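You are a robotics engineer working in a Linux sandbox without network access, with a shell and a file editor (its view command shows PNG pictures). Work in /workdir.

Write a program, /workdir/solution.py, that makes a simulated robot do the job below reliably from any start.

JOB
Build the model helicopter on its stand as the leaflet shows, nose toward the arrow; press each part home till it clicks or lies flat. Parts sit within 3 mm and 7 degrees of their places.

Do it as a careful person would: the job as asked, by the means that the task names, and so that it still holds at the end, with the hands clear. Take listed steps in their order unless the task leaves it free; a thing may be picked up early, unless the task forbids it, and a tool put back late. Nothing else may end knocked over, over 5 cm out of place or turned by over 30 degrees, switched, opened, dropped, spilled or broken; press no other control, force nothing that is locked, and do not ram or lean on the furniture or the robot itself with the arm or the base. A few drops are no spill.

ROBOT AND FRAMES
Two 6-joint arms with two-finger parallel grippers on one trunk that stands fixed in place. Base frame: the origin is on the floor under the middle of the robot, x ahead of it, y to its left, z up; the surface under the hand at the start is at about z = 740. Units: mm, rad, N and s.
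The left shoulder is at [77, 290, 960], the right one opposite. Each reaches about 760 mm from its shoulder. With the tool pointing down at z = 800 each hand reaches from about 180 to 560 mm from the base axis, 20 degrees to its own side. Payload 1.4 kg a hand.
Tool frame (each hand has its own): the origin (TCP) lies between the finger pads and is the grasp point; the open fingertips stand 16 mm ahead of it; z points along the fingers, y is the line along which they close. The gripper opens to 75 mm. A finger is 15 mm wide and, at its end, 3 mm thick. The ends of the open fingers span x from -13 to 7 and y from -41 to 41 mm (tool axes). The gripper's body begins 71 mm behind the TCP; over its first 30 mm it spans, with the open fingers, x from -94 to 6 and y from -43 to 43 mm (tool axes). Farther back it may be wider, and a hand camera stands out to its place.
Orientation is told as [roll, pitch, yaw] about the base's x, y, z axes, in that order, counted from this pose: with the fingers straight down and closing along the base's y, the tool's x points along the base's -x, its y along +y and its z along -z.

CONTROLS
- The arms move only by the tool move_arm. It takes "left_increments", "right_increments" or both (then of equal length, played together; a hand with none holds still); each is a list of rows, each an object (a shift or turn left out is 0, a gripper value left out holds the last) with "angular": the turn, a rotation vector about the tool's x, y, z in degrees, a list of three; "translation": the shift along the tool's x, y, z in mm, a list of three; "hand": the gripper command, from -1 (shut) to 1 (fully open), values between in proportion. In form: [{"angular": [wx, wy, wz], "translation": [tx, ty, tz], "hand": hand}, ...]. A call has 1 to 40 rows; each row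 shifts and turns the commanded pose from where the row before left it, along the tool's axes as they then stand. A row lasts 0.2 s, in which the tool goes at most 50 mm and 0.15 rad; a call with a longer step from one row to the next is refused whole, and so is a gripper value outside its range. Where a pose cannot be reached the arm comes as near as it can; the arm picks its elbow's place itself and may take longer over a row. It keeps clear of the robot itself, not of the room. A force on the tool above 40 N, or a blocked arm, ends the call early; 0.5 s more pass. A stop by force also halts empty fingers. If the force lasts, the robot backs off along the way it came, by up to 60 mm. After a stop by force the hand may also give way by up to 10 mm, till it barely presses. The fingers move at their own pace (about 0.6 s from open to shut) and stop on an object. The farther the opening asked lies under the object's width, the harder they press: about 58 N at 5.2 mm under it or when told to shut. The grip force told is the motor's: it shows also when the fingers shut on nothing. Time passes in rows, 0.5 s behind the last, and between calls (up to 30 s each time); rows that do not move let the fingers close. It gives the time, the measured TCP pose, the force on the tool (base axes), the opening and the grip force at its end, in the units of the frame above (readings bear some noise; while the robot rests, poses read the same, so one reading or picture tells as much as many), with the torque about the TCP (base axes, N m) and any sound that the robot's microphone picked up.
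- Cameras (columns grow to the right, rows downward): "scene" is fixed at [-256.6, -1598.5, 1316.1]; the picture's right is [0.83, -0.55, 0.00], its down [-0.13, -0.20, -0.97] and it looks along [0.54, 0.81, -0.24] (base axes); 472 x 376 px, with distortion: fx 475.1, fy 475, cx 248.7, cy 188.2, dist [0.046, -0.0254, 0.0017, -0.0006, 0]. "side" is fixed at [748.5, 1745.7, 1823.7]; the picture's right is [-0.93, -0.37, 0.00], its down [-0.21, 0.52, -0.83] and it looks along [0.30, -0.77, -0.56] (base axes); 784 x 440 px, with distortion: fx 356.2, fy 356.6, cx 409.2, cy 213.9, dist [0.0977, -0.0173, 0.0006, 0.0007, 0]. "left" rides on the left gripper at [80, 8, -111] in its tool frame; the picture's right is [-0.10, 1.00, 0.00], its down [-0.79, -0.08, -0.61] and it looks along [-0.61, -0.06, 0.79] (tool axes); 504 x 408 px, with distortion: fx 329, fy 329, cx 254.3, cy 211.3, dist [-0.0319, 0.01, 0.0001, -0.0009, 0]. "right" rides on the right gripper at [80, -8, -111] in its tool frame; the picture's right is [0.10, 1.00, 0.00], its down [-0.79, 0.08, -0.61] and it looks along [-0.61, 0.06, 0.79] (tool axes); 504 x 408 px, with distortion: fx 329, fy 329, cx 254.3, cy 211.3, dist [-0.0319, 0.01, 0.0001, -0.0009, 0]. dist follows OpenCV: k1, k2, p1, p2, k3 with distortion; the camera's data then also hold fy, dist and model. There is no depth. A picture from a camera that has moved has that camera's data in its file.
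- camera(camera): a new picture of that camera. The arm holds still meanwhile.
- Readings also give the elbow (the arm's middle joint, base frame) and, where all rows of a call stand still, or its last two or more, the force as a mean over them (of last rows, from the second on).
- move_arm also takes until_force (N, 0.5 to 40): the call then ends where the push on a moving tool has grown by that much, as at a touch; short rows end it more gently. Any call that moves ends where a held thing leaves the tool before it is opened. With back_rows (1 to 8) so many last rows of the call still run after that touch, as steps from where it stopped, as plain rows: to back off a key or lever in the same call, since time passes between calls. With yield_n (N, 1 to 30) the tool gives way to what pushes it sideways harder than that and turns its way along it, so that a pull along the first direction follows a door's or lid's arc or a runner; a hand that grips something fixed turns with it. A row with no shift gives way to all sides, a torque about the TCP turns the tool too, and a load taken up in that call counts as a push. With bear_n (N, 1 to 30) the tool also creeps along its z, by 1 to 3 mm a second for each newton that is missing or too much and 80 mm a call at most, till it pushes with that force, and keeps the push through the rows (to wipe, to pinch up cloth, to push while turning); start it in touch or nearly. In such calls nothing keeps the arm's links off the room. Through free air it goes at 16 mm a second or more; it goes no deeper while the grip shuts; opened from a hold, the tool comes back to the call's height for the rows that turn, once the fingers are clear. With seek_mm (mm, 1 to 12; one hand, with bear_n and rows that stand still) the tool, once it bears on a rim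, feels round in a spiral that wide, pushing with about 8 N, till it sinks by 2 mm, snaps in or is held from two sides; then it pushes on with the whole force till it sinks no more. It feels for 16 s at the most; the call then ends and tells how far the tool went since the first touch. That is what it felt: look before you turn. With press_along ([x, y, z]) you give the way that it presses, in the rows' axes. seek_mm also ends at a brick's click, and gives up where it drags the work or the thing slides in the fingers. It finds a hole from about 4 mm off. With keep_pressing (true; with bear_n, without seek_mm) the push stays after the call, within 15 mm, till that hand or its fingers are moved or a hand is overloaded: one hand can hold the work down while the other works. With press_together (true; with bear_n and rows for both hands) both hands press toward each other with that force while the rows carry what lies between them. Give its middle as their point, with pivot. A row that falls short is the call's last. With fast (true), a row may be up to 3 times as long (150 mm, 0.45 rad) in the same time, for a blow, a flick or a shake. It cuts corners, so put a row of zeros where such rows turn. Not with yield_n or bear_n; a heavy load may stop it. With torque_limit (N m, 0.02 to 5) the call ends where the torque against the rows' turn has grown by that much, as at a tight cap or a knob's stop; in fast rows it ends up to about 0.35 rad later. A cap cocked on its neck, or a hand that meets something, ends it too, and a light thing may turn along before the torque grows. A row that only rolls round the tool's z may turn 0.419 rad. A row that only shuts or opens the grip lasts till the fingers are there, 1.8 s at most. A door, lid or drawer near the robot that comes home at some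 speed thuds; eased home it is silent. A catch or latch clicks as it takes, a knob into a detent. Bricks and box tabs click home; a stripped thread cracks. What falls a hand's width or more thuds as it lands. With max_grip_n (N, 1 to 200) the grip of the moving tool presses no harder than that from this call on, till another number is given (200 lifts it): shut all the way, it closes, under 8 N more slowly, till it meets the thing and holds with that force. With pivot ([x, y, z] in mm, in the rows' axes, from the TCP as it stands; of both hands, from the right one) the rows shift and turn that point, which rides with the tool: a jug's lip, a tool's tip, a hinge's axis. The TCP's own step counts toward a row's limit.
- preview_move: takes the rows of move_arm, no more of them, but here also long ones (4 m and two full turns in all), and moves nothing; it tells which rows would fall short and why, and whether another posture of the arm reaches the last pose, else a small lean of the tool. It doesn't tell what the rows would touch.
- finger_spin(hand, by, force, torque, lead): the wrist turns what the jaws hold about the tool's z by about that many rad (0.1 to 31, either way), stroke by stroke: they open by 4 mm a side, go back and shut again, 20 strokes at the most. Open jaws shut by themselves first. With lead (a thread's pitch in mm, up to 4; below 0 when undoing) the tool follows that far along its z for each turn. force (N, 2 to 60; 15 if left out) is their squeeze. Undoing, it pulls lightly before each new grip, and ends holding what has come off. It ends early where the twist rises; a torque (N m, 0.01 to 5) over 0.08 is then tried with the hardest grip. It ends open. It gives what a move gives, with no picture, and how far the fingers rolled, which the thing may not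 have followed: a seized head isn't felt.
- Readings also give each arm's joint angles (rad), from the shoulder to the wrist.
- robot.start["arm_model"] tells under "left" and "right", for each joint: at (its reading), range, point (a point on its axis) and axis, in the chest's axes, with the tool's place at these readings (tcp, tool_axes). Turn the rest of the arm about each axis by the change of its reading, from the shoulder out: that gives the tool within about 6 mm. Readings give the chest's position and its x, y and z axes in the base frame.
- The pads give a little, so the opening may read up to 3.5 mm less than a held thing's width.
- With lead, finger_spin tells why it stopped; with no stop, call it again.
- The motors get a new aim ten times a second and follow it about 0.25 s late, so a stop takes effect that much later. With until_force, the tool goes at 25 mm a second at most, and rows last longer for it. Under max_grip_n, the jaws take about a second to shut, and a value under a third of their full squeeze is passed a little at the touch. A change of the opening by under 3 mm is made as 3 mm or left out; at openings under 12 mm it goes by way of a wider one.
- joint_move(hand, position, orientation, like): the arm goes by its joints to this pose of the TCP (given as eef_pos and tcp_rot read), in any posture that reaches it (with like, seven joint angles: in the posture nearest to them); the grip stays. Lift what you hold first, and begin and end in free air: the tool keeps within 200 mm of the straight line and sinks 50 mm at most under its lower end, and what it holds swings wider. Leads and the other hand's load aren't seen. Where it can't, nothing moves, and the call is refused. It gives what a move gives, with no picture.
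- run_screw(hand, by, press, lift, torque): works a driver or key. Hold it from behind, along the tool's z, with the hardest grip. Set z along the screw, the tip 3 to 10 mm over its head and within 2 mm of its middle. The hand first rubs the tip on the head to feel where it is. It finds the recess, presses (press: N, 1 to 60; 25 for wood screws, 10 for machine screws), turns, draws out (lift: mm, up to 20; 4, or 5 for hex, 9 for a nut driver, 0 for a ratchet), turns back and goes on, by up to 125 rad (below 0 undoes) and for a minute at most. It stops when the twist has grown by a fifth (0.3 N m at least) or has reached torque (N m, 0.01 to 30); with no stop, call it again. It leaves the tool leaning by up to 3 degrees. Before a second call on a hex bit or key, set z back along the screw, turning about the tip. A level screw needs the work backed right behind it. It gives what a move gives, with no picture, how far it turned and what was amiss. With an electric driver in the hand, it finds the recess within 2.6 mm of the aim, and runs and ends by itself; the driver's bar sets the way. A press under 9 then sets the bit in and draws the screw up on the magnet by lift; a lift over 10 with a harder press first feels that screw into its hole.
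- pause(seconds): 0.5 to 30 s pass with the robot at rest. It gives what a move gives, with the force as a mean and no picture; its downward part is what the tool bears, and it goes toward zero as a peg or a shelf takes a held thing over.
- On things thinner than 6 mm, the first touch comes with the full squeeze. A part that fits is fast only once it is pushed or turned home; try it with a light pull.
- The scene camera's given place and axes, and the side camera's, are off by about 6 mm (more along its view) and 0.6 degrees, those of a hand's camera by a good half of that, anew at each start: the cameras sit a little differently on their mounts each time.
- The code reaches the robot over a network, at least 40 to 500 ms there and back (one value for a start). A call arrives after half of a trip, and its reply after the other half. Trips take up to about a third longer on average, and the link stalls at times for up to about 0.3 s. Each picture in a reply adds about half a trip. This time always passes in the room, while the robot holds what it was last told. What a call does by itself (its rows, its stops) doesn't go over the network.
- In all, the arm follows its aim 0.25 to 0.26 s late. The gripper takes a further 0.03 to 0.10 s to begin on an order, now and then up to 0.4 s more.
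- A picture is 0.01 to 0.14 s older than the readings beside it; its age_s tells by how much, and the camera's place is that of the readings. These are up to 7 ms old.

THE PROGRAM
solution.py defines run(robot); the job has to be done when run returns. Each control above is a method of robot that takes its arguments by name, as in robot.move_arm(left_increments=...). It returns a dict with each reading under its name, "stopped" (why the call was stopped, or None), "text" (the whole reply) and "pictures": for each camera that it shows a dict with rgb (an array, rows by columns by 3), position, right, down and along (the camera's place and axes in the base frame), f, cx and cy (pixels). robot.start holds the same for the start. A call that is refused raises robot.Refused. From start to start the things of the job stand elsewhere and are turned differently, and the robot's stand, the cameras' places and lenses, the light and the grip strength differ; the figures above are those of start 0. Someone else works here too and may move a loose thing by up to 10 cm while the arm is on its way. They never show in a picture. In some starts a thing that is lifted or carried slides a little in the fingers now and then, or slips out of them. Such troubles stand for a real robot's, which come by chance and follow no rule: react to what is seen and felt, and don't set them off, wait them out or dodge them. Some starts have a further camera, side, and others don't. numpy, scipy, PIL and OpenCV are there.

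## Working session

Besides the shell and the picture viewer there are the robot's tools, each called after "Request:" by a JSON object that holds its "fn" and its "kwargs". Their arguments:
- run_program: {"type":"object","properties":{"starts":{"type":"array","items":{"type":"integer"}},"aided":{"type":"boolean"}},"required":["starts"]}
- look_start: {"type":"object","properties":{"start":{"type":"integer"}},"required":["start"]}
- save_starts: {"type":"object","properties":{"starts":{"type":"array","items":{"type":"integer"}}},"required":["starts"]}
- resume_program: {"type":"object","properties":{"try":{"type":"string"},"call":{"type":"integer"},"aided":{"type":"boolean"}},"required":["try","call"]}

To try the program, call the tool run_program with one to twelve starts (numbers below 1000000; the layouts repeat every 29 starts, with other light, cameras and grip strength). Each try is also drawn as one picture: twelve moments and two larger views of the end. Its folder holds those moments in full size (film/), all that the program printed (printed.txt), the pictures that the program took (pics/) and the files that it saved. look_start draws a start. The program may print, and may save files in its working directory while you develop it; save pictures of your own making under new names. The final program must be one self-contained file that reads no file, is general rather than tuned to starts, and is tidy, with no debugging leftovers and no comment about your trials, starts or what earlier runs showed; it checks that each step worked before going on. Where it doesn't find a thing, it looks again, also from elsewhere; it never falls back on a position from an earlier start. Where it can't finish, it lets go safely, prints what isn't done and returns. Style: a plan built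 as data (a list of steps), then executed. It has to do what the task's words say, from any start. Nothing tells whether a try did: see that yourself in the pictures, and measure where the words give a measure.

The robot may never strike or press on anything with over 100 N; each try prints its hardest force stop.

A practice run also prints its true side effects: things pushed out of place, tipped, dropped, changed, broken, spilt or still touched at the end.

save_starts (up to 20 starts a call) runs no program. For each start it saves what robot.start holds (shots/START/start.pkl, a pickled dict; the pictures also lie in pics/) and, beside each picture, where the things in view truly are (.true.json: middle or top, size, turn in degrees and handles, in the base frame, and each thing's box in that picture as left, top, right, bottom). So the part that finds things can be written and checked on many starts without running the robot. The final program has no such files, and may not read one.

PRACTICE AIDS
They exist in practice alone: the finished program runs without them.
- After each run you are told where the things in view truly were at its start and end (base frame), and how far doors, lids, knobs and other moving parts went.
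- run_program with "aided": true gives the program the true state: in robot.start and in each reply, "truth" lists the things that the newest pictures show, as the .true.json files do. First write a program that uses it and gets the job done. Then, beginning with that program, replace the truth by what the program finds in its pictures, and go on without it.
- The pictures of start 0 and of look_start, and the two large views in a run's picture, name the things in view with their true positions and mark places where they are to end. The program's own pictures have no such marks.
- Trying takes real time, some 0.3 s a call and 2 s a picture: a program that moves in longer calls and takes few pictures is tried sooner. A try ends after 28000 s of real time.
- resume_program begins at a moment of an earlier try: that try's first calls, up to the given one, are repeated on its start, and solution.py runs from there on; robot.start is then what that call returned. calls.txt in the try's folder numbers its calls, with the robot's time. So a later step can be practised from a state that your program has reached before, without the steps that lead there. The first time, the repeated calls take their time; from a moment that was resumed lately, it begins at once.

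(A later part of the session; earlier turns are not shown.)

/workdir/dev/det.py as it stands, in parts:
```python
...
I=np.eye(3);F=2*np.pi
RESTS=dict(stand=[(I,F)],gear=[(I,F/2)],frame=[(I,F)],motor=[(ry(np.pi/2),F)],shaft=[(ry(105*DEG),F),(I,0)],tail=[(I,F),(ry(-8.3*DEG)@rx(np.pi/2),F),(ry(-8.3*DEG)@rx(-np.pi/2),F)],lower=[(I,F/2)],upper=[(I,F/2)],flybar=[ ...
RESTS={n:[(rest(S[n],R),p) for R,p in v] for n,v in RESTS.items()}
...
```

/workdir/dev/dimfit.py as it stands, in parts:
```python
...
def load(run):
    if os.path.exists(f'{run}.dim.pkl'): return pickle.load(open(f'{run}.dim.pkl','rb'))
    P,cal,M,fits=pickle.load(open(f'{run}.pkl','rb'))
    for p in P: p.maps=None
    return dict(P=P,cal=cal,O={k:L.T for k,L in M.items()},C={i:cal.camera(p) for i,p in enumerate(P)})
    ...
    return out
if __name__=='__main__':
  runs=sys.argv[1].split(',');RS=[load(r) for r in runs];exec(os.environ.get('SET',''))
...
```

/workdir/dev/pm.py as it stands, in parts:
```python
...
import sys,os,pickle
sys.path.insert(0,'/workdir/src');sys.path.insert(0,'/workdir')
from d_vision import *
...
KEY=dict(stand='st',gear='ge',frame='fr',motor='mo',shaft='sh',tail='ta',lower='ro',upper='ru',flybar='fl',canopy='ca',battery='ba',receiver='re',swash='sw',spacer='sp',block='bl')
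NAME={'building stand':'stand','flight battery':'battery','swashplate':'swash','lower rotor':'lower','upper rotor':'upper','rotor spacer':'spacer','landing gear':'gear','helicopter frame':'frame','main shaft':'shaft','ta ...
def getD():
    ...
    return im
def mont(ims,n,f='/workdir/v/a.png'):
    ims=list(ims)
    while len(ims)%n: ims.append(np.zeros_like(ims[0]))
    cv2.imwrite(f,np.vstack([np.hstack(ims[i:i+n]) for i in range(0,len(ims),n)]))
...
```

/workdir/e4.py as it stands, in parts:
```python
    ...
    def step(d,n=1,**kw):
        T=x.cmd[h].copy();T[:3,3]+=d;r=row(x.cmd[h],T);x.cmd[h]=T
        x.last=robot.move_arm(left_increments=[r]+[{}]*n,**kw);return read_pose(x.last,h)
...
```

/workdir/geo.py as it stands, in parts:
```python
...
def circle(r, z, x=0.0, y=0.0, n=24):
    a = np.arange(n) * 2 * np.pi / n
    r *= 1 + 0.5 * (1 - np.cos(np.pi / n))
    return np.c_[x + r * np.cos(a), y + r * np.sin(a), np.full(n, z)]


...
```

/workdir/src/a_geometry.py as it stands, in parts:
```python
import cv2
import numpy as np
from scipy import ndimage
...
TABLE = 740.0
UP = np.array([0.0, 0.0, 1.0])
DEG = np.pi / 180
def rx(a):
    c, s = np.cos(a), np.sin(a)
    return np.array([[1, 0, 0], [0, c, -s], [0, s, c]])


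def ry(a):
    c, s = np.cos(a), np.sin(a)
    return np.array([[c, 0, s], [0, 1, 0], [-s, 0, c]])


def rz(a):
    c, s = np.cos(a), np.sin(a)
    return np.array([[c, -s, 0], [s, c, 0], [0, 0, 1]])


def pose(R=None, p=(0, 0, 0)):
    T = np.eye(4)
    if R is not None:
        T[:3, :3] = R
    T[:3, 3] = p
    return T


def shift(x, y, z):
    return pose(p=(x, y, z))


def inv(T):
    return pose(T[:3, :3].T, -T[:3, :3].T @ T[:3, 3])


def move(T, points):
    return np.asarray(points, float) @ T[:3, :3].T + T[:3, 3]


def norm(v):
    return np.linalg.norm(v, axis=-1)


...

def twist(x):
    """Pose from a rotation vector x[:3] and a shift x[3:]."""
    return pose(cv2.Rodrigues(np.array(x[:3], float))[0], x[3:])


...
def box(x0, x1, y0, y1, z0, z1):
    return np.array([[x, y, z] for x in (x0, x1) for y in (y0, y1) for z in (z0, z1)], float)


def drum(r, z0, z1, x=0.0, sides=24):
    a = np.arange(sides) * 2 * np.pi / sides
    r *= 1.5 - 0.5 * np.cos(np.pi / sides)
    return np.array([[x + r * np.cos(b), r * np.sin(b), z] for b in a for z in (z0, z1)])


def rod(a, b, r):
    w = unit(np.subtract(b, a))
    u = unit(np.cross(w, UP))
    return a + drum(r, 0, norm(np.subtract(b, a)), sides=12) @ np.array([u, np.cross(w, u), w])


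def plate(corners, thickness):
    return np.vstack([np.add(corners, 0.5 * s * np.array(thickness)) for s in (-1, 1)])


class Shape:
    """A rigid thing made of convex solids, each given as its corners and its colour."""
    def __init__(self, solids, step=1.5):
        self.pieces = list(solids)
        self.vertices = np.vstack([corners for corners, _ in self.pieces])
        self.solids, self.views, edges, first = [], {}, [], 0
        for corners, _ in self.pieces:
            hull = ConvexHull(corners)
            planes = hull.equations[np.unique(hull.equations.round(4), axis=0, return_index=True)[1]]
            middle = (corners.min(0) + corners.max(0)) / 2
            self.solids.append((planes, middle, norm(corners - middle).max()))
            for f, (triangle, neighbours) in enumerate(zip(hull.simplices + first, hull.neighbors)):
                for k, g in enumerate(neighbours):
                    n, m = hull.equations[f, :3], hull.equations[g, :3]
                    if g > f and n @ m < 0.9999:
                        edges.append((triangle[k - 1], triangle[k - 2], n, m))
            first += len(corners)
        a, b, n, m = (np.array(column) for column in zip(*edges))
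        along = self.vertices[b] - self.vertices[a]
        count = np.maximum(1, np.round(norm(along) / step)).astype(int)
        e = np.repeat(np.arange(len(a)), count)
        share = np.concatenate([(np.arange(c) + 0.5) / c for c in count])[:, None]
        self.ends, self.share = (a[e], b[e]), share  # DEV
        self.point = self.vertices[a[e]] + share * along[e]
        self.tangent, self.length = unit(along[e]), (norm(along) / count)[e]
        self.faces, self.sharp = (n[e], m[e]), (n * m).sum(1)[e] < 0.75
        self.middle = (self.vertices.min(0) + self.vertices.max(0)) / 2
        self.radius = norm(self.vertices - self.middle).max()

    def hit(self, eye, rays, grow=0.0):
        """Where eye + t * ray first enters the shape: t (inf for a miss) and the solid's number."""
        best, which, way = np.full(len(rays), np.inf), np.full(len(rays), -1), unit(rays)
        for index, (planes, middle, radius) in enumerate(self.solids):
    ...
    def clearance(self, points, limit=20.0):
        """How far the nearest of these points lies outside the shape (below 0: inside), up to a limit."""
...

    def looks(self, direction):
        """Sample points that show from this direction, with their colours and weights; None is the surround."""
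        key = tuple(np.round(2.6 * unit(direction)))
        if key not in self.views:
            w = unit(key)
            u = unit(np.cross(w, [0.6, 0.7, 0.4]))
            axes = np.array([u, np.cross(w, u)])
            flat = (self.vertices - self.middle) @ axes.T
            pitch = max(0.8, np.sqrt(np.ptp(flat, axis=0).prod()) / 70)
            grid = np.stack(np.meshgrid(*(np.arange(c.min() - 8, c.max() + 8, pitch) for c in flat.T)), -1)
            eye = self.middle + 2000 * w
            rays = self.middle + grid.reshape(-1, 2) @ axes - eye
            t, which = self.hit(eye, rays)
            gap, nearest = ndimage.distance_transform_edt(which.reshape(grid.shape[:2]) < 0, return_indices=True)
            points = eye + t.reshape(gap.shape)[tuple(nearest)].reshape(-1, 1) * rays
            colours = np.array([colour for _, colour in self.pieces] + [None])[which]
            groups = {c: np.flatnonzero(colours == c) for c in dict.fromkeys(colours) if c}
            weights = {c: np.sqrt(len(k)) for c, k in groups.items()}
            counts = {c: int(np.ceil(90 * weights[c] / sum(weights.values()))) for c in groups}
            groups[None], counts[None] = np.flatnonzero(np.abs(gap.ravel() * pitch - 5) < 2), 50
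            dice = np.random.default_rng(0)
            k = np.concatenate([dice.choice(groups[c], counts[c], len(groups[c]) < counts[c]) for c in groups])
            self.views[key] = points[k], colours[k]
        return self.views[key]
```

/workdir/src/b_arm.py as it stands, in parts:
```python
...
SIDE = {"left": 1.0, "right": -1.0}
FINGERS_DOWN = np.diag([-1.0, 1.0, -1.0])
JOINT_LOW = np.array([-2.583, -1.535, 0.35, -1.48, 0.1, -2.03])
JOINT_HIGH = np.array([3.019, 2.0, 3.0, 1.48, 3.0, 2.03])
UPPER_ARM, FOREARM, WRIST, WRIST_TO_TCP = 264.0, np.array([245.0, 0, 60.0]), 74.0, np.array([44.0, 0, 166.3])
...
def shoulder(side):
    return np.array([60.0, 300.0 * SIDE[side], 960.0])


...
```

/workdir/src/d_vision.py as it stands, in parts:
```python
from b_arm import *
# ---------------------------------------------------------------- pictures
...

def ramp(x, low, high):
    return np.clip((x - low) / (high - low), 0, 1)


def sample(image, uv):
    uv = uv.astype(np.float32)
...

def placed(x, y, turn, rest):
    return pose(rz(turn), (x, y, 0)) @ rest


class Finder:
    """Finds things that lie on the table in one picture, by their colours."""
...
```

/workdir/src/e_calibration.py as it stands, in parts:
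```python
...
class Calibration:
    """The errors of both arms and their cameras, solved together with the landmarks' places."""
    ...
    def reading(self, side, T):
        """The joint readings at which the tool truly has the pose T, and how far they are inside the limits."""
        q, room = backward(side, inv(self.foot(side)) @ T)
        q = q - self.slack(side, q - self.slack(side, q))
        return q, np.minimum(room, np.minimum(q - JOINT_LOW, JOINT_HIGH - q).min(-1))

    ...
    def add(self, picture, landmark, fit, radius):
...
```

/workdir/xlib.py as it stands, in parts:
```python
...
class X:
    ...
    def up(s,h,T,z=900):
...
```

View /workdir/start0/pics/000_side.png

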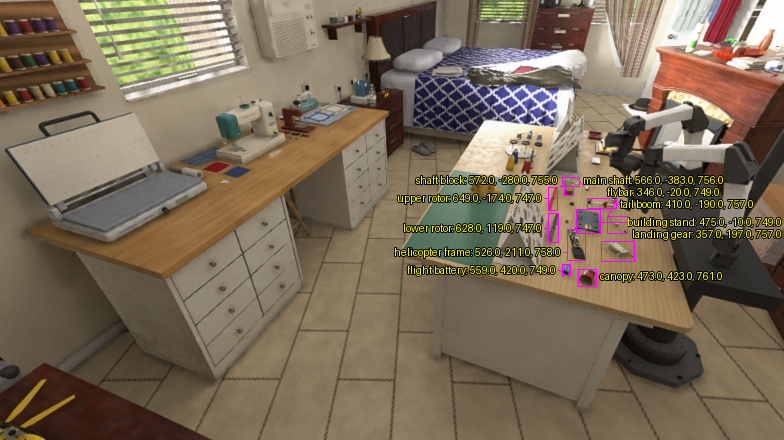

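```bash
cd /workdir; python - <<'E'
import re
s=open('src/a_geometry.py').read()
s=s.replace("import cv2\n","from functools import cache\n\nimport cv2\n",1)
s=s.replace('''        self.radius = norm(self.vertices - self.middle).max()

''','''        self.radius = norm(self.vertices - self.middle).max()
        probes = np.vstack([self.vertices, self.point])
        self.probes = probes[np.unique(np.round(probes / 2.5), axis=0, return_index=True)[1]]

''')
s=s.replace('''    def looks(self''','''    def gap(self, other, T, limit):
        """The gap to another shape that has the pose T in this one's frame, up to a limit."""
        if norm(move(T, other.middle) - self.middle) > self.radius + other.radius + limit:
            return limit
        limit = self.clearance(move(T, other.probes), limit)
        return other.clearance(move(inv(T), self.probes), limit) if limit > 0 else limit

    def looks(self''')
s=s.replace('''def inv(T):''','''def lifted(T, height):
    return shift(0, 0, height) @ T


def inv(T):''')
s=s.replace('''def twist(x):''','''def ramp(x, low, high):
    return np.clip((x - low) / (high - low), 0, 1)


def twist(x):''')
open('src/a_geometry.py','w').write(s)
s=open('src/d_vision.py').read()
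s=s.replace("from b_arm import *","from c_parts import *").replace('''def ramp(x, low, high):
    return np.clip((x - low) / (high - low), 0, 1)


''','').replace('''def placed(x, y, turn, rest):
    return pose(rz(turn), (x, y, 0)) @ rest


''','')
open('src/d_vision.py','w').write(s)
E
cat > src/c_parts.py <<'E'
from b_arm import *
# ---------------------------------------------------------------- the gripper and the kit

FINGER = [[(5.3, 0, 16), (5.3, 2.8, 16), (-5.6, 0, 16), (-5.6, 2.2, 16), (5.4, 7.6, -11.1), (5.4, 1, -11.1),
           (-18, 0, 2.2), (-44.8, 0, -40)],
          [(5.4, 7.6, -11.1), (5.4, 1, -11.1), (5.5, 22.8, -48), (5.5, 4, -48), (-42.8, 0.5, -40)]]
FINGER_BASE = box(-62, 6, 0, 23, -72, -46)
HOUSING = [box(-94, 6, -45, 45, -175, -71),
           np.array([(x, y, z) for x, z in ((62, -123), (96, -97), (111, -116), (77, -143)) for y in (-30, 30)], float),
           box(-80, 77, -25, 25, -150, -123), box(-85, -3, -40, 40, -270, -175)]


def both_fingers(solids, opening):
    return [(np.add(corners, (0, opening / 2, 0)) * (1, side, 1), "dark") for corners in solids for side in (-1, 1)]


@cache
def fingers(opening):
    return Shape(both_fingers(FINGER, opening))


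@cache
def gripper(opening):
    return Shape(both_fingers(FINGER + [FINGER_BASE], opening) + [(corners, "dark") for corners in HOUSING], 4.0)


def placed(x, y, turn, rest):
    return pose(rz(turn), (x, y, 0)) @ rest


class Kind:
    """A kind of thing: its shape (z up as built, nose toward -x), the ways it can lie and the ways to grip it.

    folds: how many turns about z leave it the same. lies: its rotations at rest, the usual ones first.
    pinches: (middle, width, frames whose y is the closing line, cost, whether it can be fitted from that grip).
    """

    def __init__(self, name, solids, folds=1, pinches=(), lies=(np.eye(3),), usual=1):
        self.name, self.shape, self.folds = name, Shape(solids), folds
        self.turns = np.array([pose(rz(2 * np.pi * i / folds)) for i in range(folds)])
        self.rests = [(pose(R, (0, 0, TABLE - (self.shape.vertices @ R[2]).min())),
                       2 * np.pi * (1 if R[2, 2] < 0.99 else (folds < ROUND) / folds)) for R in lies]
        self.usual_rests = self.rests[:usual]
        self.grips = [(pose(A, middle) @ pose(ry(lean) @ FINGERS_DOWN) @ shift(0, 0, -depth), width,
                       cost + 0.12 * (depth - 5), fits)
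                      for middle, width, frames, cost, fits in pinches for A in frames for depth in (5, 8.5, 12)
                      for lean in np.arange(-150, 151, 5) * DEG]


def headings(*degrees):
    return [rz(a * DEG) for a in degrees]


def stand_solids():
    solids = [(box(-68.2, -46.1, 2.9, 9.3, 10, 12), "gold"),
              (plate([(-68.2, 15, 11), (-68.2, -2.7, 11), (-85.9, 6.1, 11)], (0, 0, 2)), "gold"),
              (box(-89.7, 89.7, -51.7, 51.7, 2.7, 11.95), "slate")]
    for y in (-34, 34):
        for s in (-1, 1):
            solids += [(box(-15.7, 15.7, y + 4.15 * s, y + 7.5 * s, 11.95, 19), "dark"),
                       (box(57.1 * s, 61.8 * s, y - 5.7, y + 5.7, 11.95, 17.1), "dark")]
    return solids


def gear_solids():
    solids = [box(-37.9, 37.9, -14.8, 14.8, 19, 27.7)]
    for s in (-1, 1):
        solids += [rod((-55, 34 * s, 3), (55, 34 * s, 3), 2.85), drum(2.8, 27.7, 33.2, 28 * s)]
        for x in (-30, 30):
            solids += [rod((x, 34 * s, 3), (x, 27.4 * s, 17), 2.1), rod((x, 27.4 * s, 17), (x, 14 * s, 22.4), 2.1)]
    return [(corners, "light") for corners in solids]


def frame_solids():
    solids = [(corners, "dark") for corners in (box(-94.8, -41.2, -20, 20, 7.9, 12.6), box(-107, -41.2, -23.3, 23.3, 0, 7.9),
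                                                box(-41.2, 107, -16, 16, 0, 7.9), box(-91.6, -44.3, -12.9, 12.9, 7.9, 12.65))]
    for x, outer, inner, top in ((-24, 12.7, 9.7, 16.2), (34, 12.7, 9.7, 16.2), (5, 6.9, 3.2, 35.6)):
        solids += [(drum(outer, 7.9, top, x), "light"), (drum(inner, 7.9, top + 0.05, x), "dark")]
    for x, half, top in ((65.1, 14.4, 12.5), (93.7, 11.4, 15.5)):
        solids += [(box(x - 11.45, x + 11.45, -half, half, 7.9, top), "light"),
                   (box(x - 8.5, x + 8.5, 3 - half, half - 3, 7.9, top + 0.05), "dark")]
    return solids


def tail_solids():
    fins = [plate([(88.2, 0, 23.6), (x, 0, z), (x + 9.5, 0, z), (108, 0, 23.6)], (0, 1.4, 0)) for x, z in ((107, 49.9), (100.4, 0))]
    wing = plate([(x, y, 27.6) for x, y in ((62.3, 0), (76.2, 20), (83.3, 20), (83.3, -20), (76.2, -20))], (0, 0, 1.4))
    return [(box(-8, 8, -7.5, 7.5, 0, 31.4), "dark"), (rod((8, 0, 23.6), (122.2, 0, 23.6), 2.67), "light")] + [
        (corners, "red") for corners in fins + [wing]]


def canopy_solids():
    c, s = np.cos(np.linspace(0, np.pi, 15)), np.abs(np.sin(np.linspace(0, np.pi, 15)))
    ribs = [(46.5, 23.5, 43), (25, 23.2, 43.4), (8, 23.2, 40.3), (-9, 23.5, 33.5), (-26, 18.5, 23.8), (-39, 10.9, 13.5), (-46.5, 3.1, 3.8)]
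    skin = np.vstack([np.c_[np.full(15, x), half * np.sign(c) * np.abs(c) ** 0.64, top * s ** 0.64] for x, half, top in ribs])
    return [(skin, "red")]


def rotor_solids(colour, pitch):
    outline = [(x, side * half + sweep, 10.7 + pitch * side * half)
               for x, half, sweep in ((7.5, 3.5, 0), (35, 10.7, 0), (134, 6.7, 6.3)) for side in (-1, 1)]
    return [(drum(8.8, 0, 13.6), colour), (drum(3, 1, 13.65), "dark")] + [
        (plate(np.array(outline) * (s, s, 1), (0, 0, 1.4)), colour) for s in (-1, 1)]


def flybar_solids():
    return [(drum(7.7, 0, 17.4), "light")] + [
        solid for s in (-1, 1) for solid in ((rod((7 * s, 0, 13), (58.2 * s, 0, 13), 0.9), "light"),
                                             (rod((58.2 * s, 0, 13), (72 * s, 0, 13), 3.3), "dark"))]


def sleeve(colour, radius, height):
    return [(drum(radius, 0, height), colour), (drum(3.2, 1, height + 0.05), "dark")]


ROUND = 24
ACROSS, EITHER_WAY = headings(0), headings(0, 180)
HUB_GRIPS = [(headings(a, -a) if a else ACROSS, (a / 35) ** 2) for a in (0, 15, 30, 45)]
ROTOR_GRIPS = [((0, 0, 9.5), 17.6, frames, cost, True) for frames, cost in HUB_GRIPS] + [
    ((x, (x - 35) / 15.7, 11), 21.4 - (x - 40) / 12.4, EITHER_WAY, 1.5 + x / 50, False) for x in (55, 90)]
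STAND = Kind("stand", stand_solids())
BLOCK = Kind("shaft block", [(box(-24.8, 24.8, -19.8, 19.8, 0, 29.7), "brown"), (drum(3.6, 1, 29.75), "dark")], 2)
GEAR = Kind("landing gear", gear_solids(), 2, [((x, 0, 24), 29.6, ACROSS, abs(x) / 20, True) for x in (-12, 0, 12)])
FRAME = Kind("frame", frame_solids(), 1, [((-3, 0, 6.5), 32, EITHER_WAY, 0, True),
                                          ((5, 0, 30), 13.8, headings(*range(0, 360, 30)), 1.5, True)])
MOTOR = Kind("motor", [(drum(9.2, 3.1, 25.8), "light"), (drum(9.1, 0, 3.1), "dark"), (drum(3.6, 25.8, 35), "gold")], ROUND,
             [((0, 0, z), 18.4, ACROSS, abs(z - 16) / 12, True) for z in (15, 18, 21)], (ry(90 * DEG), np.eye(3)), 2)
RECEIVER = Kind("receiver", [(box(-7.75, 7.75, -10.75, 10.75, 0, 17.7), "green"), (box(-4.2, 4.2, -5.2, 5.2, 10, 17.75), "dark")], 2,
                [((0, 0, 14), 21.5, ACROSS, 0, True), ((0, 0, 14), 15.5, headings(90), 0, True)])
BATTERY = Kind("battery", [(box(-22.5, 22.5, -11.5, 11.5, 0, 17.5), "blue")], 2,
               [((0, 0, 14), 23, ACROSS, 0, True), ((0, 0, 14), 45, headings(90), 0.7, True)])
SHAFT = Kind("main shaft", [(drum(23.1, 24.2, 28.6), "light"), (drum(2.7, 0, 107), "light"), (drum(6.7, 28.6, 40), "light")], ROUND,
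             [((0, 0, 38), 13.4, ACROSS, 0, True)] + [((0, 0, z), 5.4, ACROSS, z / 80, True) for z in (50, 65, 85)], (ry(105 * DEG),))
TAIL = Kind("tail boom", tail_solids(), 1, [((0, 0, 24), 15, EITHER_WAY, 0, True)] + [
    ((0, 0, z), 16, headings(90, 270), 1, False) for z in (7, 11)] + [
    ((26, 0, 23.6), 5.3, [rx(a * DEG) @ A for a in range(-60, 61, 15) for A in EITHER_WAY], 2.5, False)],
    (np.eye(3), ry(-8.3 * DEG) @ rx(90 * DEG), ry(-8.3 * DEG) @ rx(-90 * DEG)), 3)
CANOPY = Kind("canopy", canopy_solids(), 1, [((x, 0, 17), 46.4, EITHER_WAY, abs(x - 12) / 20, True) for x in (6, 20)])
SWASHPLATE = Kind("swashplate", sleeve("blue", 12.4, 11.8), ROUND, [((0, 0, 9), 24.8, ACROSS, 0, True)])
LOWER_ROTOR = Kind("lower rotor", rotor_solids("dark", 0.12), 2, ROTOR_GRIPS)
SPACER = Kind("spacer", sleeve("gold", 7.4, 17.5), ROUND, [((0, 0, 13), 14.8, ACROSS, 0, True)])
UPPER_ROTOR = Kind("upper rotor", rotor_solids("red", -0.12), 2, ROTOR_GRIPS)
FLYBAR = Kind("flybar", flybar_solids(), 2, [((0, 0, 13), 15.3, frames, cost, True) for frames, cost in HUB_GRIPS])
SHAFT_IN_BLOCK = shift(0, 0, TABLE + 5.8), 0


class Step:
    """A part, the part it goes on, its seat there, and how far above the seat the two first meet."""

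    def __init__(self, kind, host, seat, entry, turn=0):
        self.kind, self.host, self.seat, self.entry = kind, host, pose(rz(turn * DEG), seat), entry


PLAN = [
    Step(GEAR, STAND, (0, 0, 12), 7),
    Step(FRAME, GEAR, (-5, 0, 28), 6),
    Step(MOTOR, FRAME, (-24, 0, 8), 8.5),
    Step(MOTOR, FRAME, (34, 0, 8), 8.5),
    Step(RECEIVER, FRAME, (65.1, 0, 8), 5),
    Step(BATTERY, FRAME, (-68, 0, 8), 5),
    Step(SHAFT, FRAME, (5, 0, 12), 24),
    Step(CANOPY, FRAME, (-87.5, 0, 8), 18),
    Step(TAIL, FRAME, (93.7, 0, 8), 8),
    Step(SWASHPLATE, SHAFT, (0, 0, 40), 67),
    Step(LOWER_ROTOR, SHAFT, (0, 0, 52), 55, turn=61),
    Step(SPACER, SHAFT, (0, 0, 66), 41),
    Step(UPPER_ROTOR, SHAFT, (0, 0, 84), 23, turn=-28),
    Step(FLYBAR, SHAFT, (0, 0, 98), 9),
]
E
cat > src/g_planner.py <<'E'
from f_world import *
# ---------------------------------------------------------------- planning

MOVE_COST = 4.0
TAKE_MARGIN, LEAVE_MARGIN = 11, 7
HOVER = 30.0
HULL = np.vstack([corners for corners, _ in both_fingers(FINGER + [FINGER_BASE], 0.01)] + HOUSING)
HULL_SLIDE = np.sign(HULL[:, 1]) * (HULL[:, 2] > -73) * (np.abs(HULL[:, 1]) < 40) / 2
HULL_ROOM = 1.5 + 5 * ramp(HULL[:, 2], 0, -60)


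def hull_points(tools, openings):
    """The gripper's corners in the base frame, for any number of poses and openings."""
    points = HULL + np.multiply.outer(np.multiply.outer(openings, HULL_SLIDE), (0, 1, 0))
    return points @ np.swapaxes(tools[..., :3, :3], -1, -2) + tools[..., None, :3, 3]


class Station:
    """A pose at which a part is taken or left, with what each hand, grip and turn of the part costs there."""

    def __init__(self, planner, T, rise=HOVER, seat=False, skews=(0,)):
        self.planner, self.T, self.rise, self.seat, self.checked = planner, T, rise, seat, {}
        world, kind, grips = planner.world, planner.kind, planner.grips
        parts = T @ kind.turns
        down, tilt = (np.einsum("sj,gj->gs", parts[:, 2, :3], grips[:, :3, axis]) for axis in (2, 1))
        g, turn = np.nonzero((down < -0.15) & (np.abs(tilt) < 0.42) & (planner.fits | (not seat))[:, None])
        g, turn, skew = np.tile(g, len(skews)), np.tile(turn, len(skews)), np.repeat(skews, len(g))
        tools = parts[turn] @ grips[g]
        middles = tools[:, :3, 3] + 8 * tools[:, :3, 2]
        tools[:, :3, :3] = Rotation.from_rotvec(np.outer(skew, UP)).as_matrix() @ tools[:, :3, :3]
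        tools[:, :3, 3] = middles - 8 * tools[:, :3, 2]
        openings = (planner.widths[g] + 16 * np.abs(np.sin(skew))) / np.cos(skew) + (LEAVE_MARGIN if seat else TAKE_MARGIN)
        points = hull_points(tools, openings)
        low = (points[..., 2] - TABLE - HULL_ROOM).min(1)
        keep = np.flatnonzero((low > 0) & (openings < 75))
        self.grip, self.turn, self.skew, self.tools, self.openings = (a[keep] for a in (g, turn, skew, tools, openings))
        lean, tilt = np.arccos(-self.tools[:, 2, 2].clip(-1, 1)), np.arcsin(self.tools[:, 2, 1])
        cost = (lean / (0.65 if seat else 1.0)) ** 2 + (tilt / 0.2) ** 2 + (self.skew / 0.25) ** 2 + 1.5 * (self.skew != 0)
        cost += 0.5 * ramp(low[keep], 2, 0) + world.crowding(points[keep])
        self.cost = np.array([cost + np.maximum(*(world.strain(side, lifted(self.tools, h)) for h in (0, rise))) for side in SIDE])
        self.gather()

    def gather(self):
        self.best = np.full((len(SIDE), len(self.planner.grips)), np.inf)
        for best, cost in zip(self.best, self.cost):
            np.minimum.at(best, self.grip, cost)

    def choice(self, hand, grip):
        return np.where(self.grip == grip, self.cost[hand], np.inf).argmin()

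    def confirm(self, k):
        """Adds the cost of near misses to a choice; tells whether that had been done before."""
        if k in self.checked:
            return True
        planner, tool, g = self.planner, self.tools[k], self.grip[k]
        shape = gripper(round(self.openings[k]))
        if not planner.grip_is_free(g):
            self.cost[:, self.grip == g] = np.inf
        else:
            gap = planner.kind.shape.gap(shape, inv(self.T @ planner.kind.turns[self.turn[k]]) @ tool, 3.5) + 1.5
            for height in np.arange(0, self.rise + 1, 10):
                gap = planner.world.gap(shape, lifted(tool, height), gap, planner.part)
            self.cost[:, k] += 0.25 * (5 - gap) ** 2 if gap > 1.2 else np.inf
        self.checked[k] = True
        self.gather()
        return False


class Pick:
    """One hand's grip at one station."""

    def __init__(self, station, hand, grip):
        self.station, self.side, self.index = station, list(SIDE)[hand], station.choice(hand, grip)
        self.tool, self.opening = station.tools[self.index], station.openings[self.index]
        self.part = station.T @ station.planner.kind.turns[station.turn[self.index]]
        self.grip, self.width = station.planner.grips[grip], station.planner.widths[grip]
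        self.skew = station.skew[self.index]


class Planner:
    """Finds the cheapest way of a part to its seat: straight there, or by way of one or two rests on the table."""

    def __init__(self, world, step, part=None, held=None):
        self.world, self.kind, self.part, self.held, self.free = world, step.kind, part, held, {}
        grips = self.kind.grips + ([(held.grip, held.width, 0, held.fits)] if held else [])
        self.grips, self.widths, self.costs, self.fits = (np.array(column) for column in zip(*grips))
        self.goal = Station(self, world.seat(step), step.entry + 14, seat=True)
        self.start = part and Station(self, part.T, skews=np.array([0] if self.kind.folds == ROUND else [0, -18, 18, -33, 33]) * DEG)
        self.rests = []

    def grip_is_free(self, g):
        if g not in self.free:
            self.free[g] = g == len(self.kind.grips) or self.kind.shape.gap(gripper(round(self.widths[g]) + 2), self.grips[g], 1) > 0
        return self.free[g]

    def cheapest(self):
        """The cost and the picks, taking and leaving in turn, that are cheapest by what is known so far."""
        first = self.start.best if self.start else np.full_like(self.goal.best, np.inf)
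        if self.held:
            first[list(SIDE).index(self.held.side), -1] = 0
        onward, layers = [self.goal.best + self.costs + MOVE_COST], []
        table = np.array([station.best for station in self.rests])
        for _ in range(2 if self.rests else 0):
            layers.append(table + (table + onward[-1]).min((1, 2), keepdims=True))
            onward.append(layers[-1].min(0) + self.costs + MOVE_COST)
        totals = first + np.array(onward)
        level, hand, grip = np.unravel_index(totals.argmin(), totals.shape)
        if np.isinf(totals.min()):
            return np.inf, []
        picks = [Pick(self.start, hand, grip)] if self.start else []
        for i in reversed(range(level)):
            station = self.rests[layers[i][:, hand, grip].argmin()]
            picks.append(Pick(station, hand, grip))
            hand, grip = np.unravel_index((station.best + onward[i]).argmin(), station.best.shape)
            picks.append(Pick(station, hand, grip))
        return totals.min(), picks + [Pick(self.goal, hand, grip)]

    def search(self):
        while True:
            cost, picks = self.cheapest()
            if all([pick.station.confirm(pick.index) for pick in picks]):
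                return cost, picks

    def solve(self):
        cost, picks = self.search()
        if cost > 2 * MOVE_COST + 1:
            self.rests = [Station(self, T) for T in self.world.free_rests(self.kind, self.part)]
            cost, picks = self.search()
        return cost, picks
E
cat > src/f_world.py <<'E'
from e_calibration import *
# ---------------------------------------------------------------- what is on the table

CELL = 5.0
GRID = np.stack(np.meshgrid(np.arange(100, 950, CELL), np.arange(-800, 800, CELL), indexing="ij"), -1)


def on_grid(field, points):
    cells = np.clip(np.round((points[..., :2] - GRID[0, 0]) / CELL).astype(int), 0, np.array(field.shape) - 1)
    return field[cells[..., 0], cells[..., 1]]


class Thing(Landmark):
    def __init__(self, kind, T):
        super().__init__(T)
        self.kind = kind


class World:
    """The things in view, the model as far as it is built, and the ground that other things take up."""

    def __init__(self):
        self.cal, self.things, self.built = Calibration(), [], {}
        self.room = np.full(GRID.shape[:2], 100.0)

    def seat(self, step):
        return self.built[step.host].T @ step.seat

    def gap(self, shape, T, limit, ignore=None):
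        """The gap between a shape at pose T and the things, up to a limit."""
        for thing in self.things:
            if thing is not ignore and limit > 0:
                limit = thing.kind.shape.gap(shape, inv(thing.T) @ T, limit)
        return limit

    def crowding(self, points):
        """The cost of sets of points for being near the robot's own body, or over ground that is not bare table."""
        inside = np.maximum(0, 12 - on_grid(self.room, points).min(-1))
        body = np.maximum(0, np.minimum(150 - points[..., 0], 1010 - points[..., 2]).max(-1))
        return (inside / 22) ** 2 + (body / 12) ** 2

    def strain(self, side, tools):
        """The cost of tool poses for being near the arm's limits."""
        room = self.cal.reading(side, tools)[1]
        return np.where(room > 0.02, 2 * ramp(room, 0.3, 0) ** 2, np.inf)

    def free_rests(self, kind, ignore):
        """Poses at which a part could be put down with room round it: some for each rest and turn."""
        taken = self.room <= 0
        for thing in self.things:
            if thing is not ignore:
                cells = np.round((move(thing.T, thing.kind.shape.probes)[:, :2] - GRID[0, 0]) / CELL).astype(np.int32)
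                taken |= cv2.fillConvexPoly(np.zeros(taken.shape, np.uint8), cv2.convexHull(cells[:, ::-1].copy()), 1) > 0
        free = ndimage.distance_transform_edt(~taken & (GRID[..., 0] > 200)) * CELL
        spots, rests = GRID[30:85:4, 70:251:4].reshape(-1, 2), []
        for rest, period in kind.usual_rests:
            for turn in np.arange(0, max(period, 0.01), 30 * DEG):
                outline = move(placed(0, 0, turn, rest), kind.shape.probes[::7])[:, :2]
                around = on_grid(free, spots[:, None] + outline).min(1)
                for y in (-260, 0, 260):
                    score = np.minimum(around, 60) - norm((spots - (380, y)) * (1, 1.5)) / 7 - 1000 * (around < 18)
                    if score.max() > -100:
                        rests.append(placed(*spots[score.argmax()], turn, rest))
        return rests
E
cat > dev/plantest.py <<'E'
import sys,json,glob,time
sys.path.insert(0,'/workdir/src')
from g_planner import *
np.set_printoptions(precision=1,suppress=True,linewidth=220)
K={'building stand':STAND,'flight battery':BATTERY,'swashplate':SWASHPLATE,'lower rotor':LOWER_ROTOR,'upper rotor':UPPER_ROTOR,'rotor spacer':SPACER,'landing gear':GEAR,'helicopter frame':FRAME,'main shaft':SHAFT,'tail boom':TAIL,'shaft block':BLOCK,'motor':MOTOR,'receiver':RECEIVER,'canopy':CANOPY,'flybar':FLYBAR}
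def truth_pose(t,alt=0):
    k=K[t['name']];rest=k.rests[0][0]
    if k is TAIL and t['tilt']: rest=k.rests[1+alt][0]
    if k is SHAFT and not t['tilt']: rest=SHAFT_IN_BLOCK[0]
    if k is MOTOR and not t['tilt']: rest=k.rests[1][0]
    T=placed(0,0,t['yaw']*DEG,rest);T[:2,3]+=np.array(t['centre'][:2])-move(T,k.shape.middle)[:2];return k,T
def layout(s):
    th={}
    for f in glob.glob(f'/workdir/shots/{s}/pics/*.true.json'):
        for t in json.load(open(f))['things']: th[t['name'],tuple(t['centre'])]=t
    w=World();w.things=[Thing(*truth_pose(t,s%2)) for t in th.values() if t['name'] in K]
    w.built[STAND]=[t for t in w.things if t.kind is STAND][0];return w
def lean(T): return '%+d'%(np.degrees(np.arccos(-T[2,2]))*(-1 if T[2,0]>0 else 1))+('/t%d'%np.degrees(np.arcsin(T[2,1])) if abs(T[2,1])>.05 else '')
if __name__=='__main__':
  for s in (map(int,sys.argv[1:]) if sys.argv[1:] else range(29)):
    w=layout(s);out=[];t0=time.time()
    for st in PLAN:
        c=[t for t in w.things if t.kind is st.kind and not getattr(t,'done',0)]
        if c:
            t=time.time();cost,p=Planner(w,st,c[0]).solve();t=time.time()-t
            if cost>(11 if st.kind not in(MOTOR,SHAFT,TAIL) else 15) or t>8: out.append('%s %.1f(%s%s)%s'%(st.kind.name[:5],cost,' '.join(a.side[0]+lean(a.tool)+('s%d'%(a.skew/DEG) if a.skew else '')+('>' if i%2==0 else '') for i,a in enumerate(p)).replace('> ','>'),'','[%ds]'%t if t>8 else ''))
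            w.things.remove(c[0])
        else: out.append(st.kind.name[:5]+'?')
        th=Thing(st.kind,w.seat(st));th.done=1;w.things.append(th);w.built[st.kind]=th
    print(s,'%ds'%(time.time()-t0),'; '.join(out),flush=True)
E
timeout 550 python dev/plantest.py 0 5 12 28
```

```text
0 2s tail  inf()
5 3s motor inf(); lower 19.0(l+45s33>l+45); upper inf()
12 4s lower 14.8(l+40s18>l+40); upper inf(); flyba 13.3(r+50s18>r+50)
28 3s canop inf(); tail  inf(); lower 14.6(l+40s18>l+40); upper 23.4(r+45s-33>r+45 l+29>l+29); flyba inf()
```

```bash
cd /workdir; cat > dev/pdbg.py <<'E'
from plantest import *
s,i=int(sys.argv[1]),int(sys.argv[2]);w=layout(s)
for st in PLAN[:i]:
    c=[t for t in w.things if t.kind is st.kind and not getattr(t,'done',0)]
    if c: w.things.remove(c[0])
    th=Thing(st.kind,w.seat(st));th.done=1;w.things.append(th);w.built[st.kind]=th
st=PLAN[i];c=[t for t in w.things if t.kind is st.kind and not getattr(t,'done',0)][0];print(c.T[:3,3])
P=Planner(w,st,c);print(P.solve()[0],len(P.rests))
def show(n,S):
    for k in range(len(S.grip)):
        if np.isfinite(S.cost[:,k]).any(): S.confirm(k)
    print(n,len(S.grip),'ok',np.isfinite(S.cost).sum(1))
    d={}
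    for k in np.flatnonzero(np.isfinite(S.cost).any(0)):
        G=P.grips[S.grip[k]];dep=[5,8.5,12][S.grip[k]//61%3]
        d.setdefault((P.widths[S.grip[k]],S.grip[k]//183,dep),set()).add(int(S.grip[k]%61*5-150))
    for k,v in sorted(d.items())[:24]: print('  w%.0f frame%d depth%.0f'%k,min(v),max(v))
show('start',P.start);show('goal',P.goal)
if P.rests: show('rest',P.rests[int(sys.argv[3]) if sys.argv[3:] else 0])
E
python dev/pdbg.py 0 8; python dev/pdbg.py 5 2
```

```text
[ 460.7 -225.3  748.8]
inf 108
start 52 ok [ 0 32]
  w16 frame2 depth12 80 100
  w16 frame3 depth12 -100 -80
  w16 frame4 depth12 80 100
  w16 frame5 depth12 -100 -95
goal 172 ok [ 7 64]
  w15 frame0 depth5 -35 25
  w15 frame0 depth8 -35 25
  w15 frame0 depth12 -40 30
  w15 frame1 depth5 -65 -10
  w15 frame1 depth8 -70 -10
  w15 frame1 depth12 -70 -5
rest 556 ok [  0 188]
  w5 frame12 depth5 -45 20
  w5 frame12 depth8 -45 25
  w5 frame12 depth12 -45 20
  w5 frame14 depth5 -50 25
  w5 frame14 depth8 -50 25
  w5 frame14 depth12 -50 25
  w5 frame16 depth5 -45 20
  w5 frame16 depth8 -45 25
  w5 frame16 depth12 -45 25
  w15 frame0 depth5 -50 25
  w15 frame0 depth8 -50 25
  w15 frame0 depth12 -50 30
  w16 frame4 depth8 40 40
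  w16 frame4 depth12 40 40
  w16 frame5 depth8 40 40
  w16 frame5 depth12 40 40
[613.1 -95.4 749.2]
inf 39
start 114 ok [0 0]
goal 5832 ok [ 87 756]
  w18 frame0 depth12 -20 15
  w18 frame1 depth5 -65 -60
  w18 frame1 depth8 -65 10
  w18 frame1 depth12 -65 50
  w18 frame2 depth5 -65 5
  w18 frame2 depth8 -65 55
  w18 frame2 depth12 -65 55
rest 114 ok [ 0 48]
  w18 frame0 depth8 -90 -90
  w18 frame0 depth12 -135 -65
  w18 frame1 depth8 -90 -90
  w18 frame1 depth12 -135 -65
  w18 frame2 depth8 -90 -90
  w18 frame2 depth12 -135 -65
```

```bash
cd /workdir; python - <<'E'
s=open('src/b_arm.py').read()
s=s.replace("[-2.583, -1.535, 0.35, -1.48, 0.1, -2.03]","[-2.58, -1.53, 0.35, -1.53, 0.1, -2.05]").replace("[3.019, 2.0, 3.0, 1.48, 3.0, 2.03]","[3.01, 2.05, 3.05, 1.53, 3.0, 2.05]")
open('src/b_arm.py','w').write(s)
s=open('src/c_parts.py').read()
a=s.index('TAIL = Kind');b=s.index('CANOPY = Kind')
s=s[:a]+'''TAIL = Kind("tail boom", tail_solids(), 1, [((0, 0, 24), 15, EITHER_WAY, 0, True)] + [
    ((x, 0, 23.6), 5.3, [rx(a * DEG) @ A for a in (-55, -45, -35, 0, 35, 45, 55) for A in EITHER_WAY], 1, False) for x in (28, 44)],
    (np.eye(3), ry(-8.3 * DEG) @ rx(90 * DEG), ry(-8.3 * DEG) @ rx(-90 * DEG)), 3)
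'''+s[b:]
open('src/c_parts.py','w').write(s)
s=open('src/g_planner.py').read()
s=s.replace("(np.abs(tilt) < 0.42)","(np.abs(tilt) * planner.widths[:, None] < 8)")
s=s.replace("(tilt / 0.2) ** 2","(tilt * planner.widths[self.grip] / 5) ** 2")
s=s.replace("step.entry + 14","step.entry + 6")
s=s.replace('''        self.start = part and Station(self, part.T, skews=np.array([0] if self.kind.folds == ROUND else [0, -18, 18, -33, 33]) * DEG)
''','''        squares_up = part and self.kind.shape.radius < 66 and (self.kind.folds < ROUND or part.T[2, 2] < 0.9)
        self.start = part and Station(self, part.T, skews=np.array([0, -18, 18, -33, 33] if squares_up else [0]) * DEG)
''')
open('src/g_planner.py','w').write(s)
E
python -c "
import sys;sys.path.insert(0,'src')
from c_parts import *
print([(s.kind.name,round(s.kind.shape.radius)) for s in PLAN])"; timeout 550 python dev/plantest.py
```

```text
[('landing gear', 68), ('frame', 111), ('motor', 20), ('motor', 20), ('receiver', 16), ('battery', 27), ('main shaft', 54), ('canopy', 56), ('tail boom', 70), ('swashplate', 14), ('lower rotor', 135), ('spacer', 11), ('upper rotor', 135), ('flybar', 72)]
0 2s 
1 2s space?
2 4s upper 11.2(r+40>r+40)
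3 4s 
4 5s upper 11.3(r+40>r+40)
5 2s motor inf(); lower inf(); upper inf()
6 4s lower inf(); upper inf()
7 4s flyba 11.0(r-40>r-40 l+19>l+19)
8 4s motor 17.1(r+40s-18>r+40 l+45>l-45)
9 3s 
10 2s upper inf()
11 5s tail  inf(); upper inf()
12 4s lower inf(); upper inf(); flyba inf()
13 4s lower 12.1(l+40>l+40 r+4>r+4)
14 3s upper inf()
15 2s upper inf()
16 4s upper inf()
17 1s lower inf(); upper inf()
18 7s flyba inf()
19 5s lower inf(); upper inf()
20 2s lower inf()
21 3s upper inf()
22 2s lower inf()
23 4s main  15.3(r+43/t43>r+9 l-45>l+59); tail  20.2(r+41/t-34>r+41/t-34 r-44/t44>r+45/t-45 r+10>r+10); upper inf()
24 4s upper inf()
25 2s 
26 4s upper 11.3(r+40>r+40)
27 3s lower inf(); upper inf()
28 3s canop inf(); lower inf(); upper inf(); flyba inf()
```

```bash
cd /workdir; python dev/pdbg.py 24 12 | head -30; python dev/pdbg.py 18 13 | head -30
```

```text
[ 653. -305.  740.]
inf 18
start 590 ok [0 0]
goal 1386 ok [ 41 140]
  w18 frame0 depth5 -70 0
  w18 frame0 depth8 -75 30
  w18 frame0 depth12 -80 35
  w18 frame1 depth5 -60 -15
  w18 frame1 depth8 -60 0
  w18 frame1 depth12 -60 0
  w18 frame2 depth5 -65 -5
  w18 frame2 depth8 -65 -5
  w18 frame2 depth12 -65 -5
  w18 frame3 depth12 -35 -20
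  w18 frame4 depth5 -50 -45
  w18 frame4 depth8 -40 -15
  w18 frame4 depth12 -50 -10
rest 590 ok [  0 145]
  w17 frame9 depth8 -45 15
  w17 frame9 depth12 -45 15
  w17 frame10 depth8 -35 -20
  w17 frame10 depth12 -35 0
  w18 frame0 depth8 -5 5
  w18 frame0 depth12 -45 30
  w18 frame1 depth8 -5 0
  w18 frame1 depth12 -45 10
  w18 frame2 depth8 -5 5
  w18 frame2 depth12 -45 15
  w18 frame3 depth12 -35 -20
  w18 frame4 depth12 -45 5
[536.   4. 740.]
inf 18
start 574 ok [0 0]
goal 1386 ok [164 220]
  w15 frame0 depth5 -80 45
  w15 frame0 depth8 -80 50
  w15 frame0 depth12 -80 50
  w15 frame1 depth5 -80 25
  w15 frame1 depth8 -80 30
  w15 frame1 depth12 -80 35
  w15 frame2 depth5 -75 25
  w15 frame2 depth8 -80 30
  w15 frame2 depth12 -80 35
  w15 frame3 depth5 -65 -20
  w15 frame3 depth8 -65 -20
  w15 frame3 depth12 -65 -20
  w15 frame4 depth5 -65 -10
  w15 frame4 depth8 -65 -10
  w15 frame4 depth12 -65 -10
  w15 frame5 depth12 -55 -25
  w15 frame6 depth12 -40 -15
rest 574 ok [  9 165]
  w15 frame0 depth5 -5 5
  w15 frame0 depth8 -50 15
  w15 frame0 depth12 -45 15
  w15 frame1 depth5 -5 5
  w15 frame1 depth8 -50 20
  w15 frame1 depth12 -45 20
  w15 frame2 depth5 -5 5
  w15 frame2 depth8 -50 30
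```

```bash
cd /workdir; cat > dev/pmap.py <<'E'
from plantest import *
ims=[]
for s in map(int,sys.argv[1:]):
    w=layout(s);im=np.full((620,1250,3),255,np.uint8);px=lambda p:np.c_[625-p[:,1],800-p[:,0]].round().astype(np.int32)
    for sd in SIDE:
        for r in (532,671): cv2.circle(im,tuple(px(shoulder(sd)[None])[0].tolist()),r,(200,200,200))
    for t in w.things:
        for c,col in t.kind.shape.pieces: cv2.fillConvexPoly(im,cv2.convexHull(px(move(t.T,c))),dict(dark=(30,30,30),light=(170,170,170),red=(0,0,220),blue=(220,80,0),green=(0,150,0),gold=(0,200,230),slate=(120,90,70),brown=(30,80,140))[col])
    for st in PLAN:
        th=Thing(st.kind,w.seat(st));w.built[st.kind]=th
        for c,col in st.kind.shape.pieces: cv2.polylines(im,[cv2.convexHull(px(move(th.T,c)))],True,(255,0,255))
    cv2.putText(im,str(s),(10,40),0,1.4,(0,0,0),2);ims.append(cv2.resize(im,None,fx=.6,fy=.6,interpolation=cv2.INTER_AREA))
while len(ims)%2: ims.append(ims[0]*0)
cv2.imwrite('/workdir/v/a.png',np.vstack([np.hstack(ims[i:i+2]) for i in range(0,len(ims),2)]))
E
python dev/pmap.py 5 11 12 18 28 27
```

```text
(no output)
```

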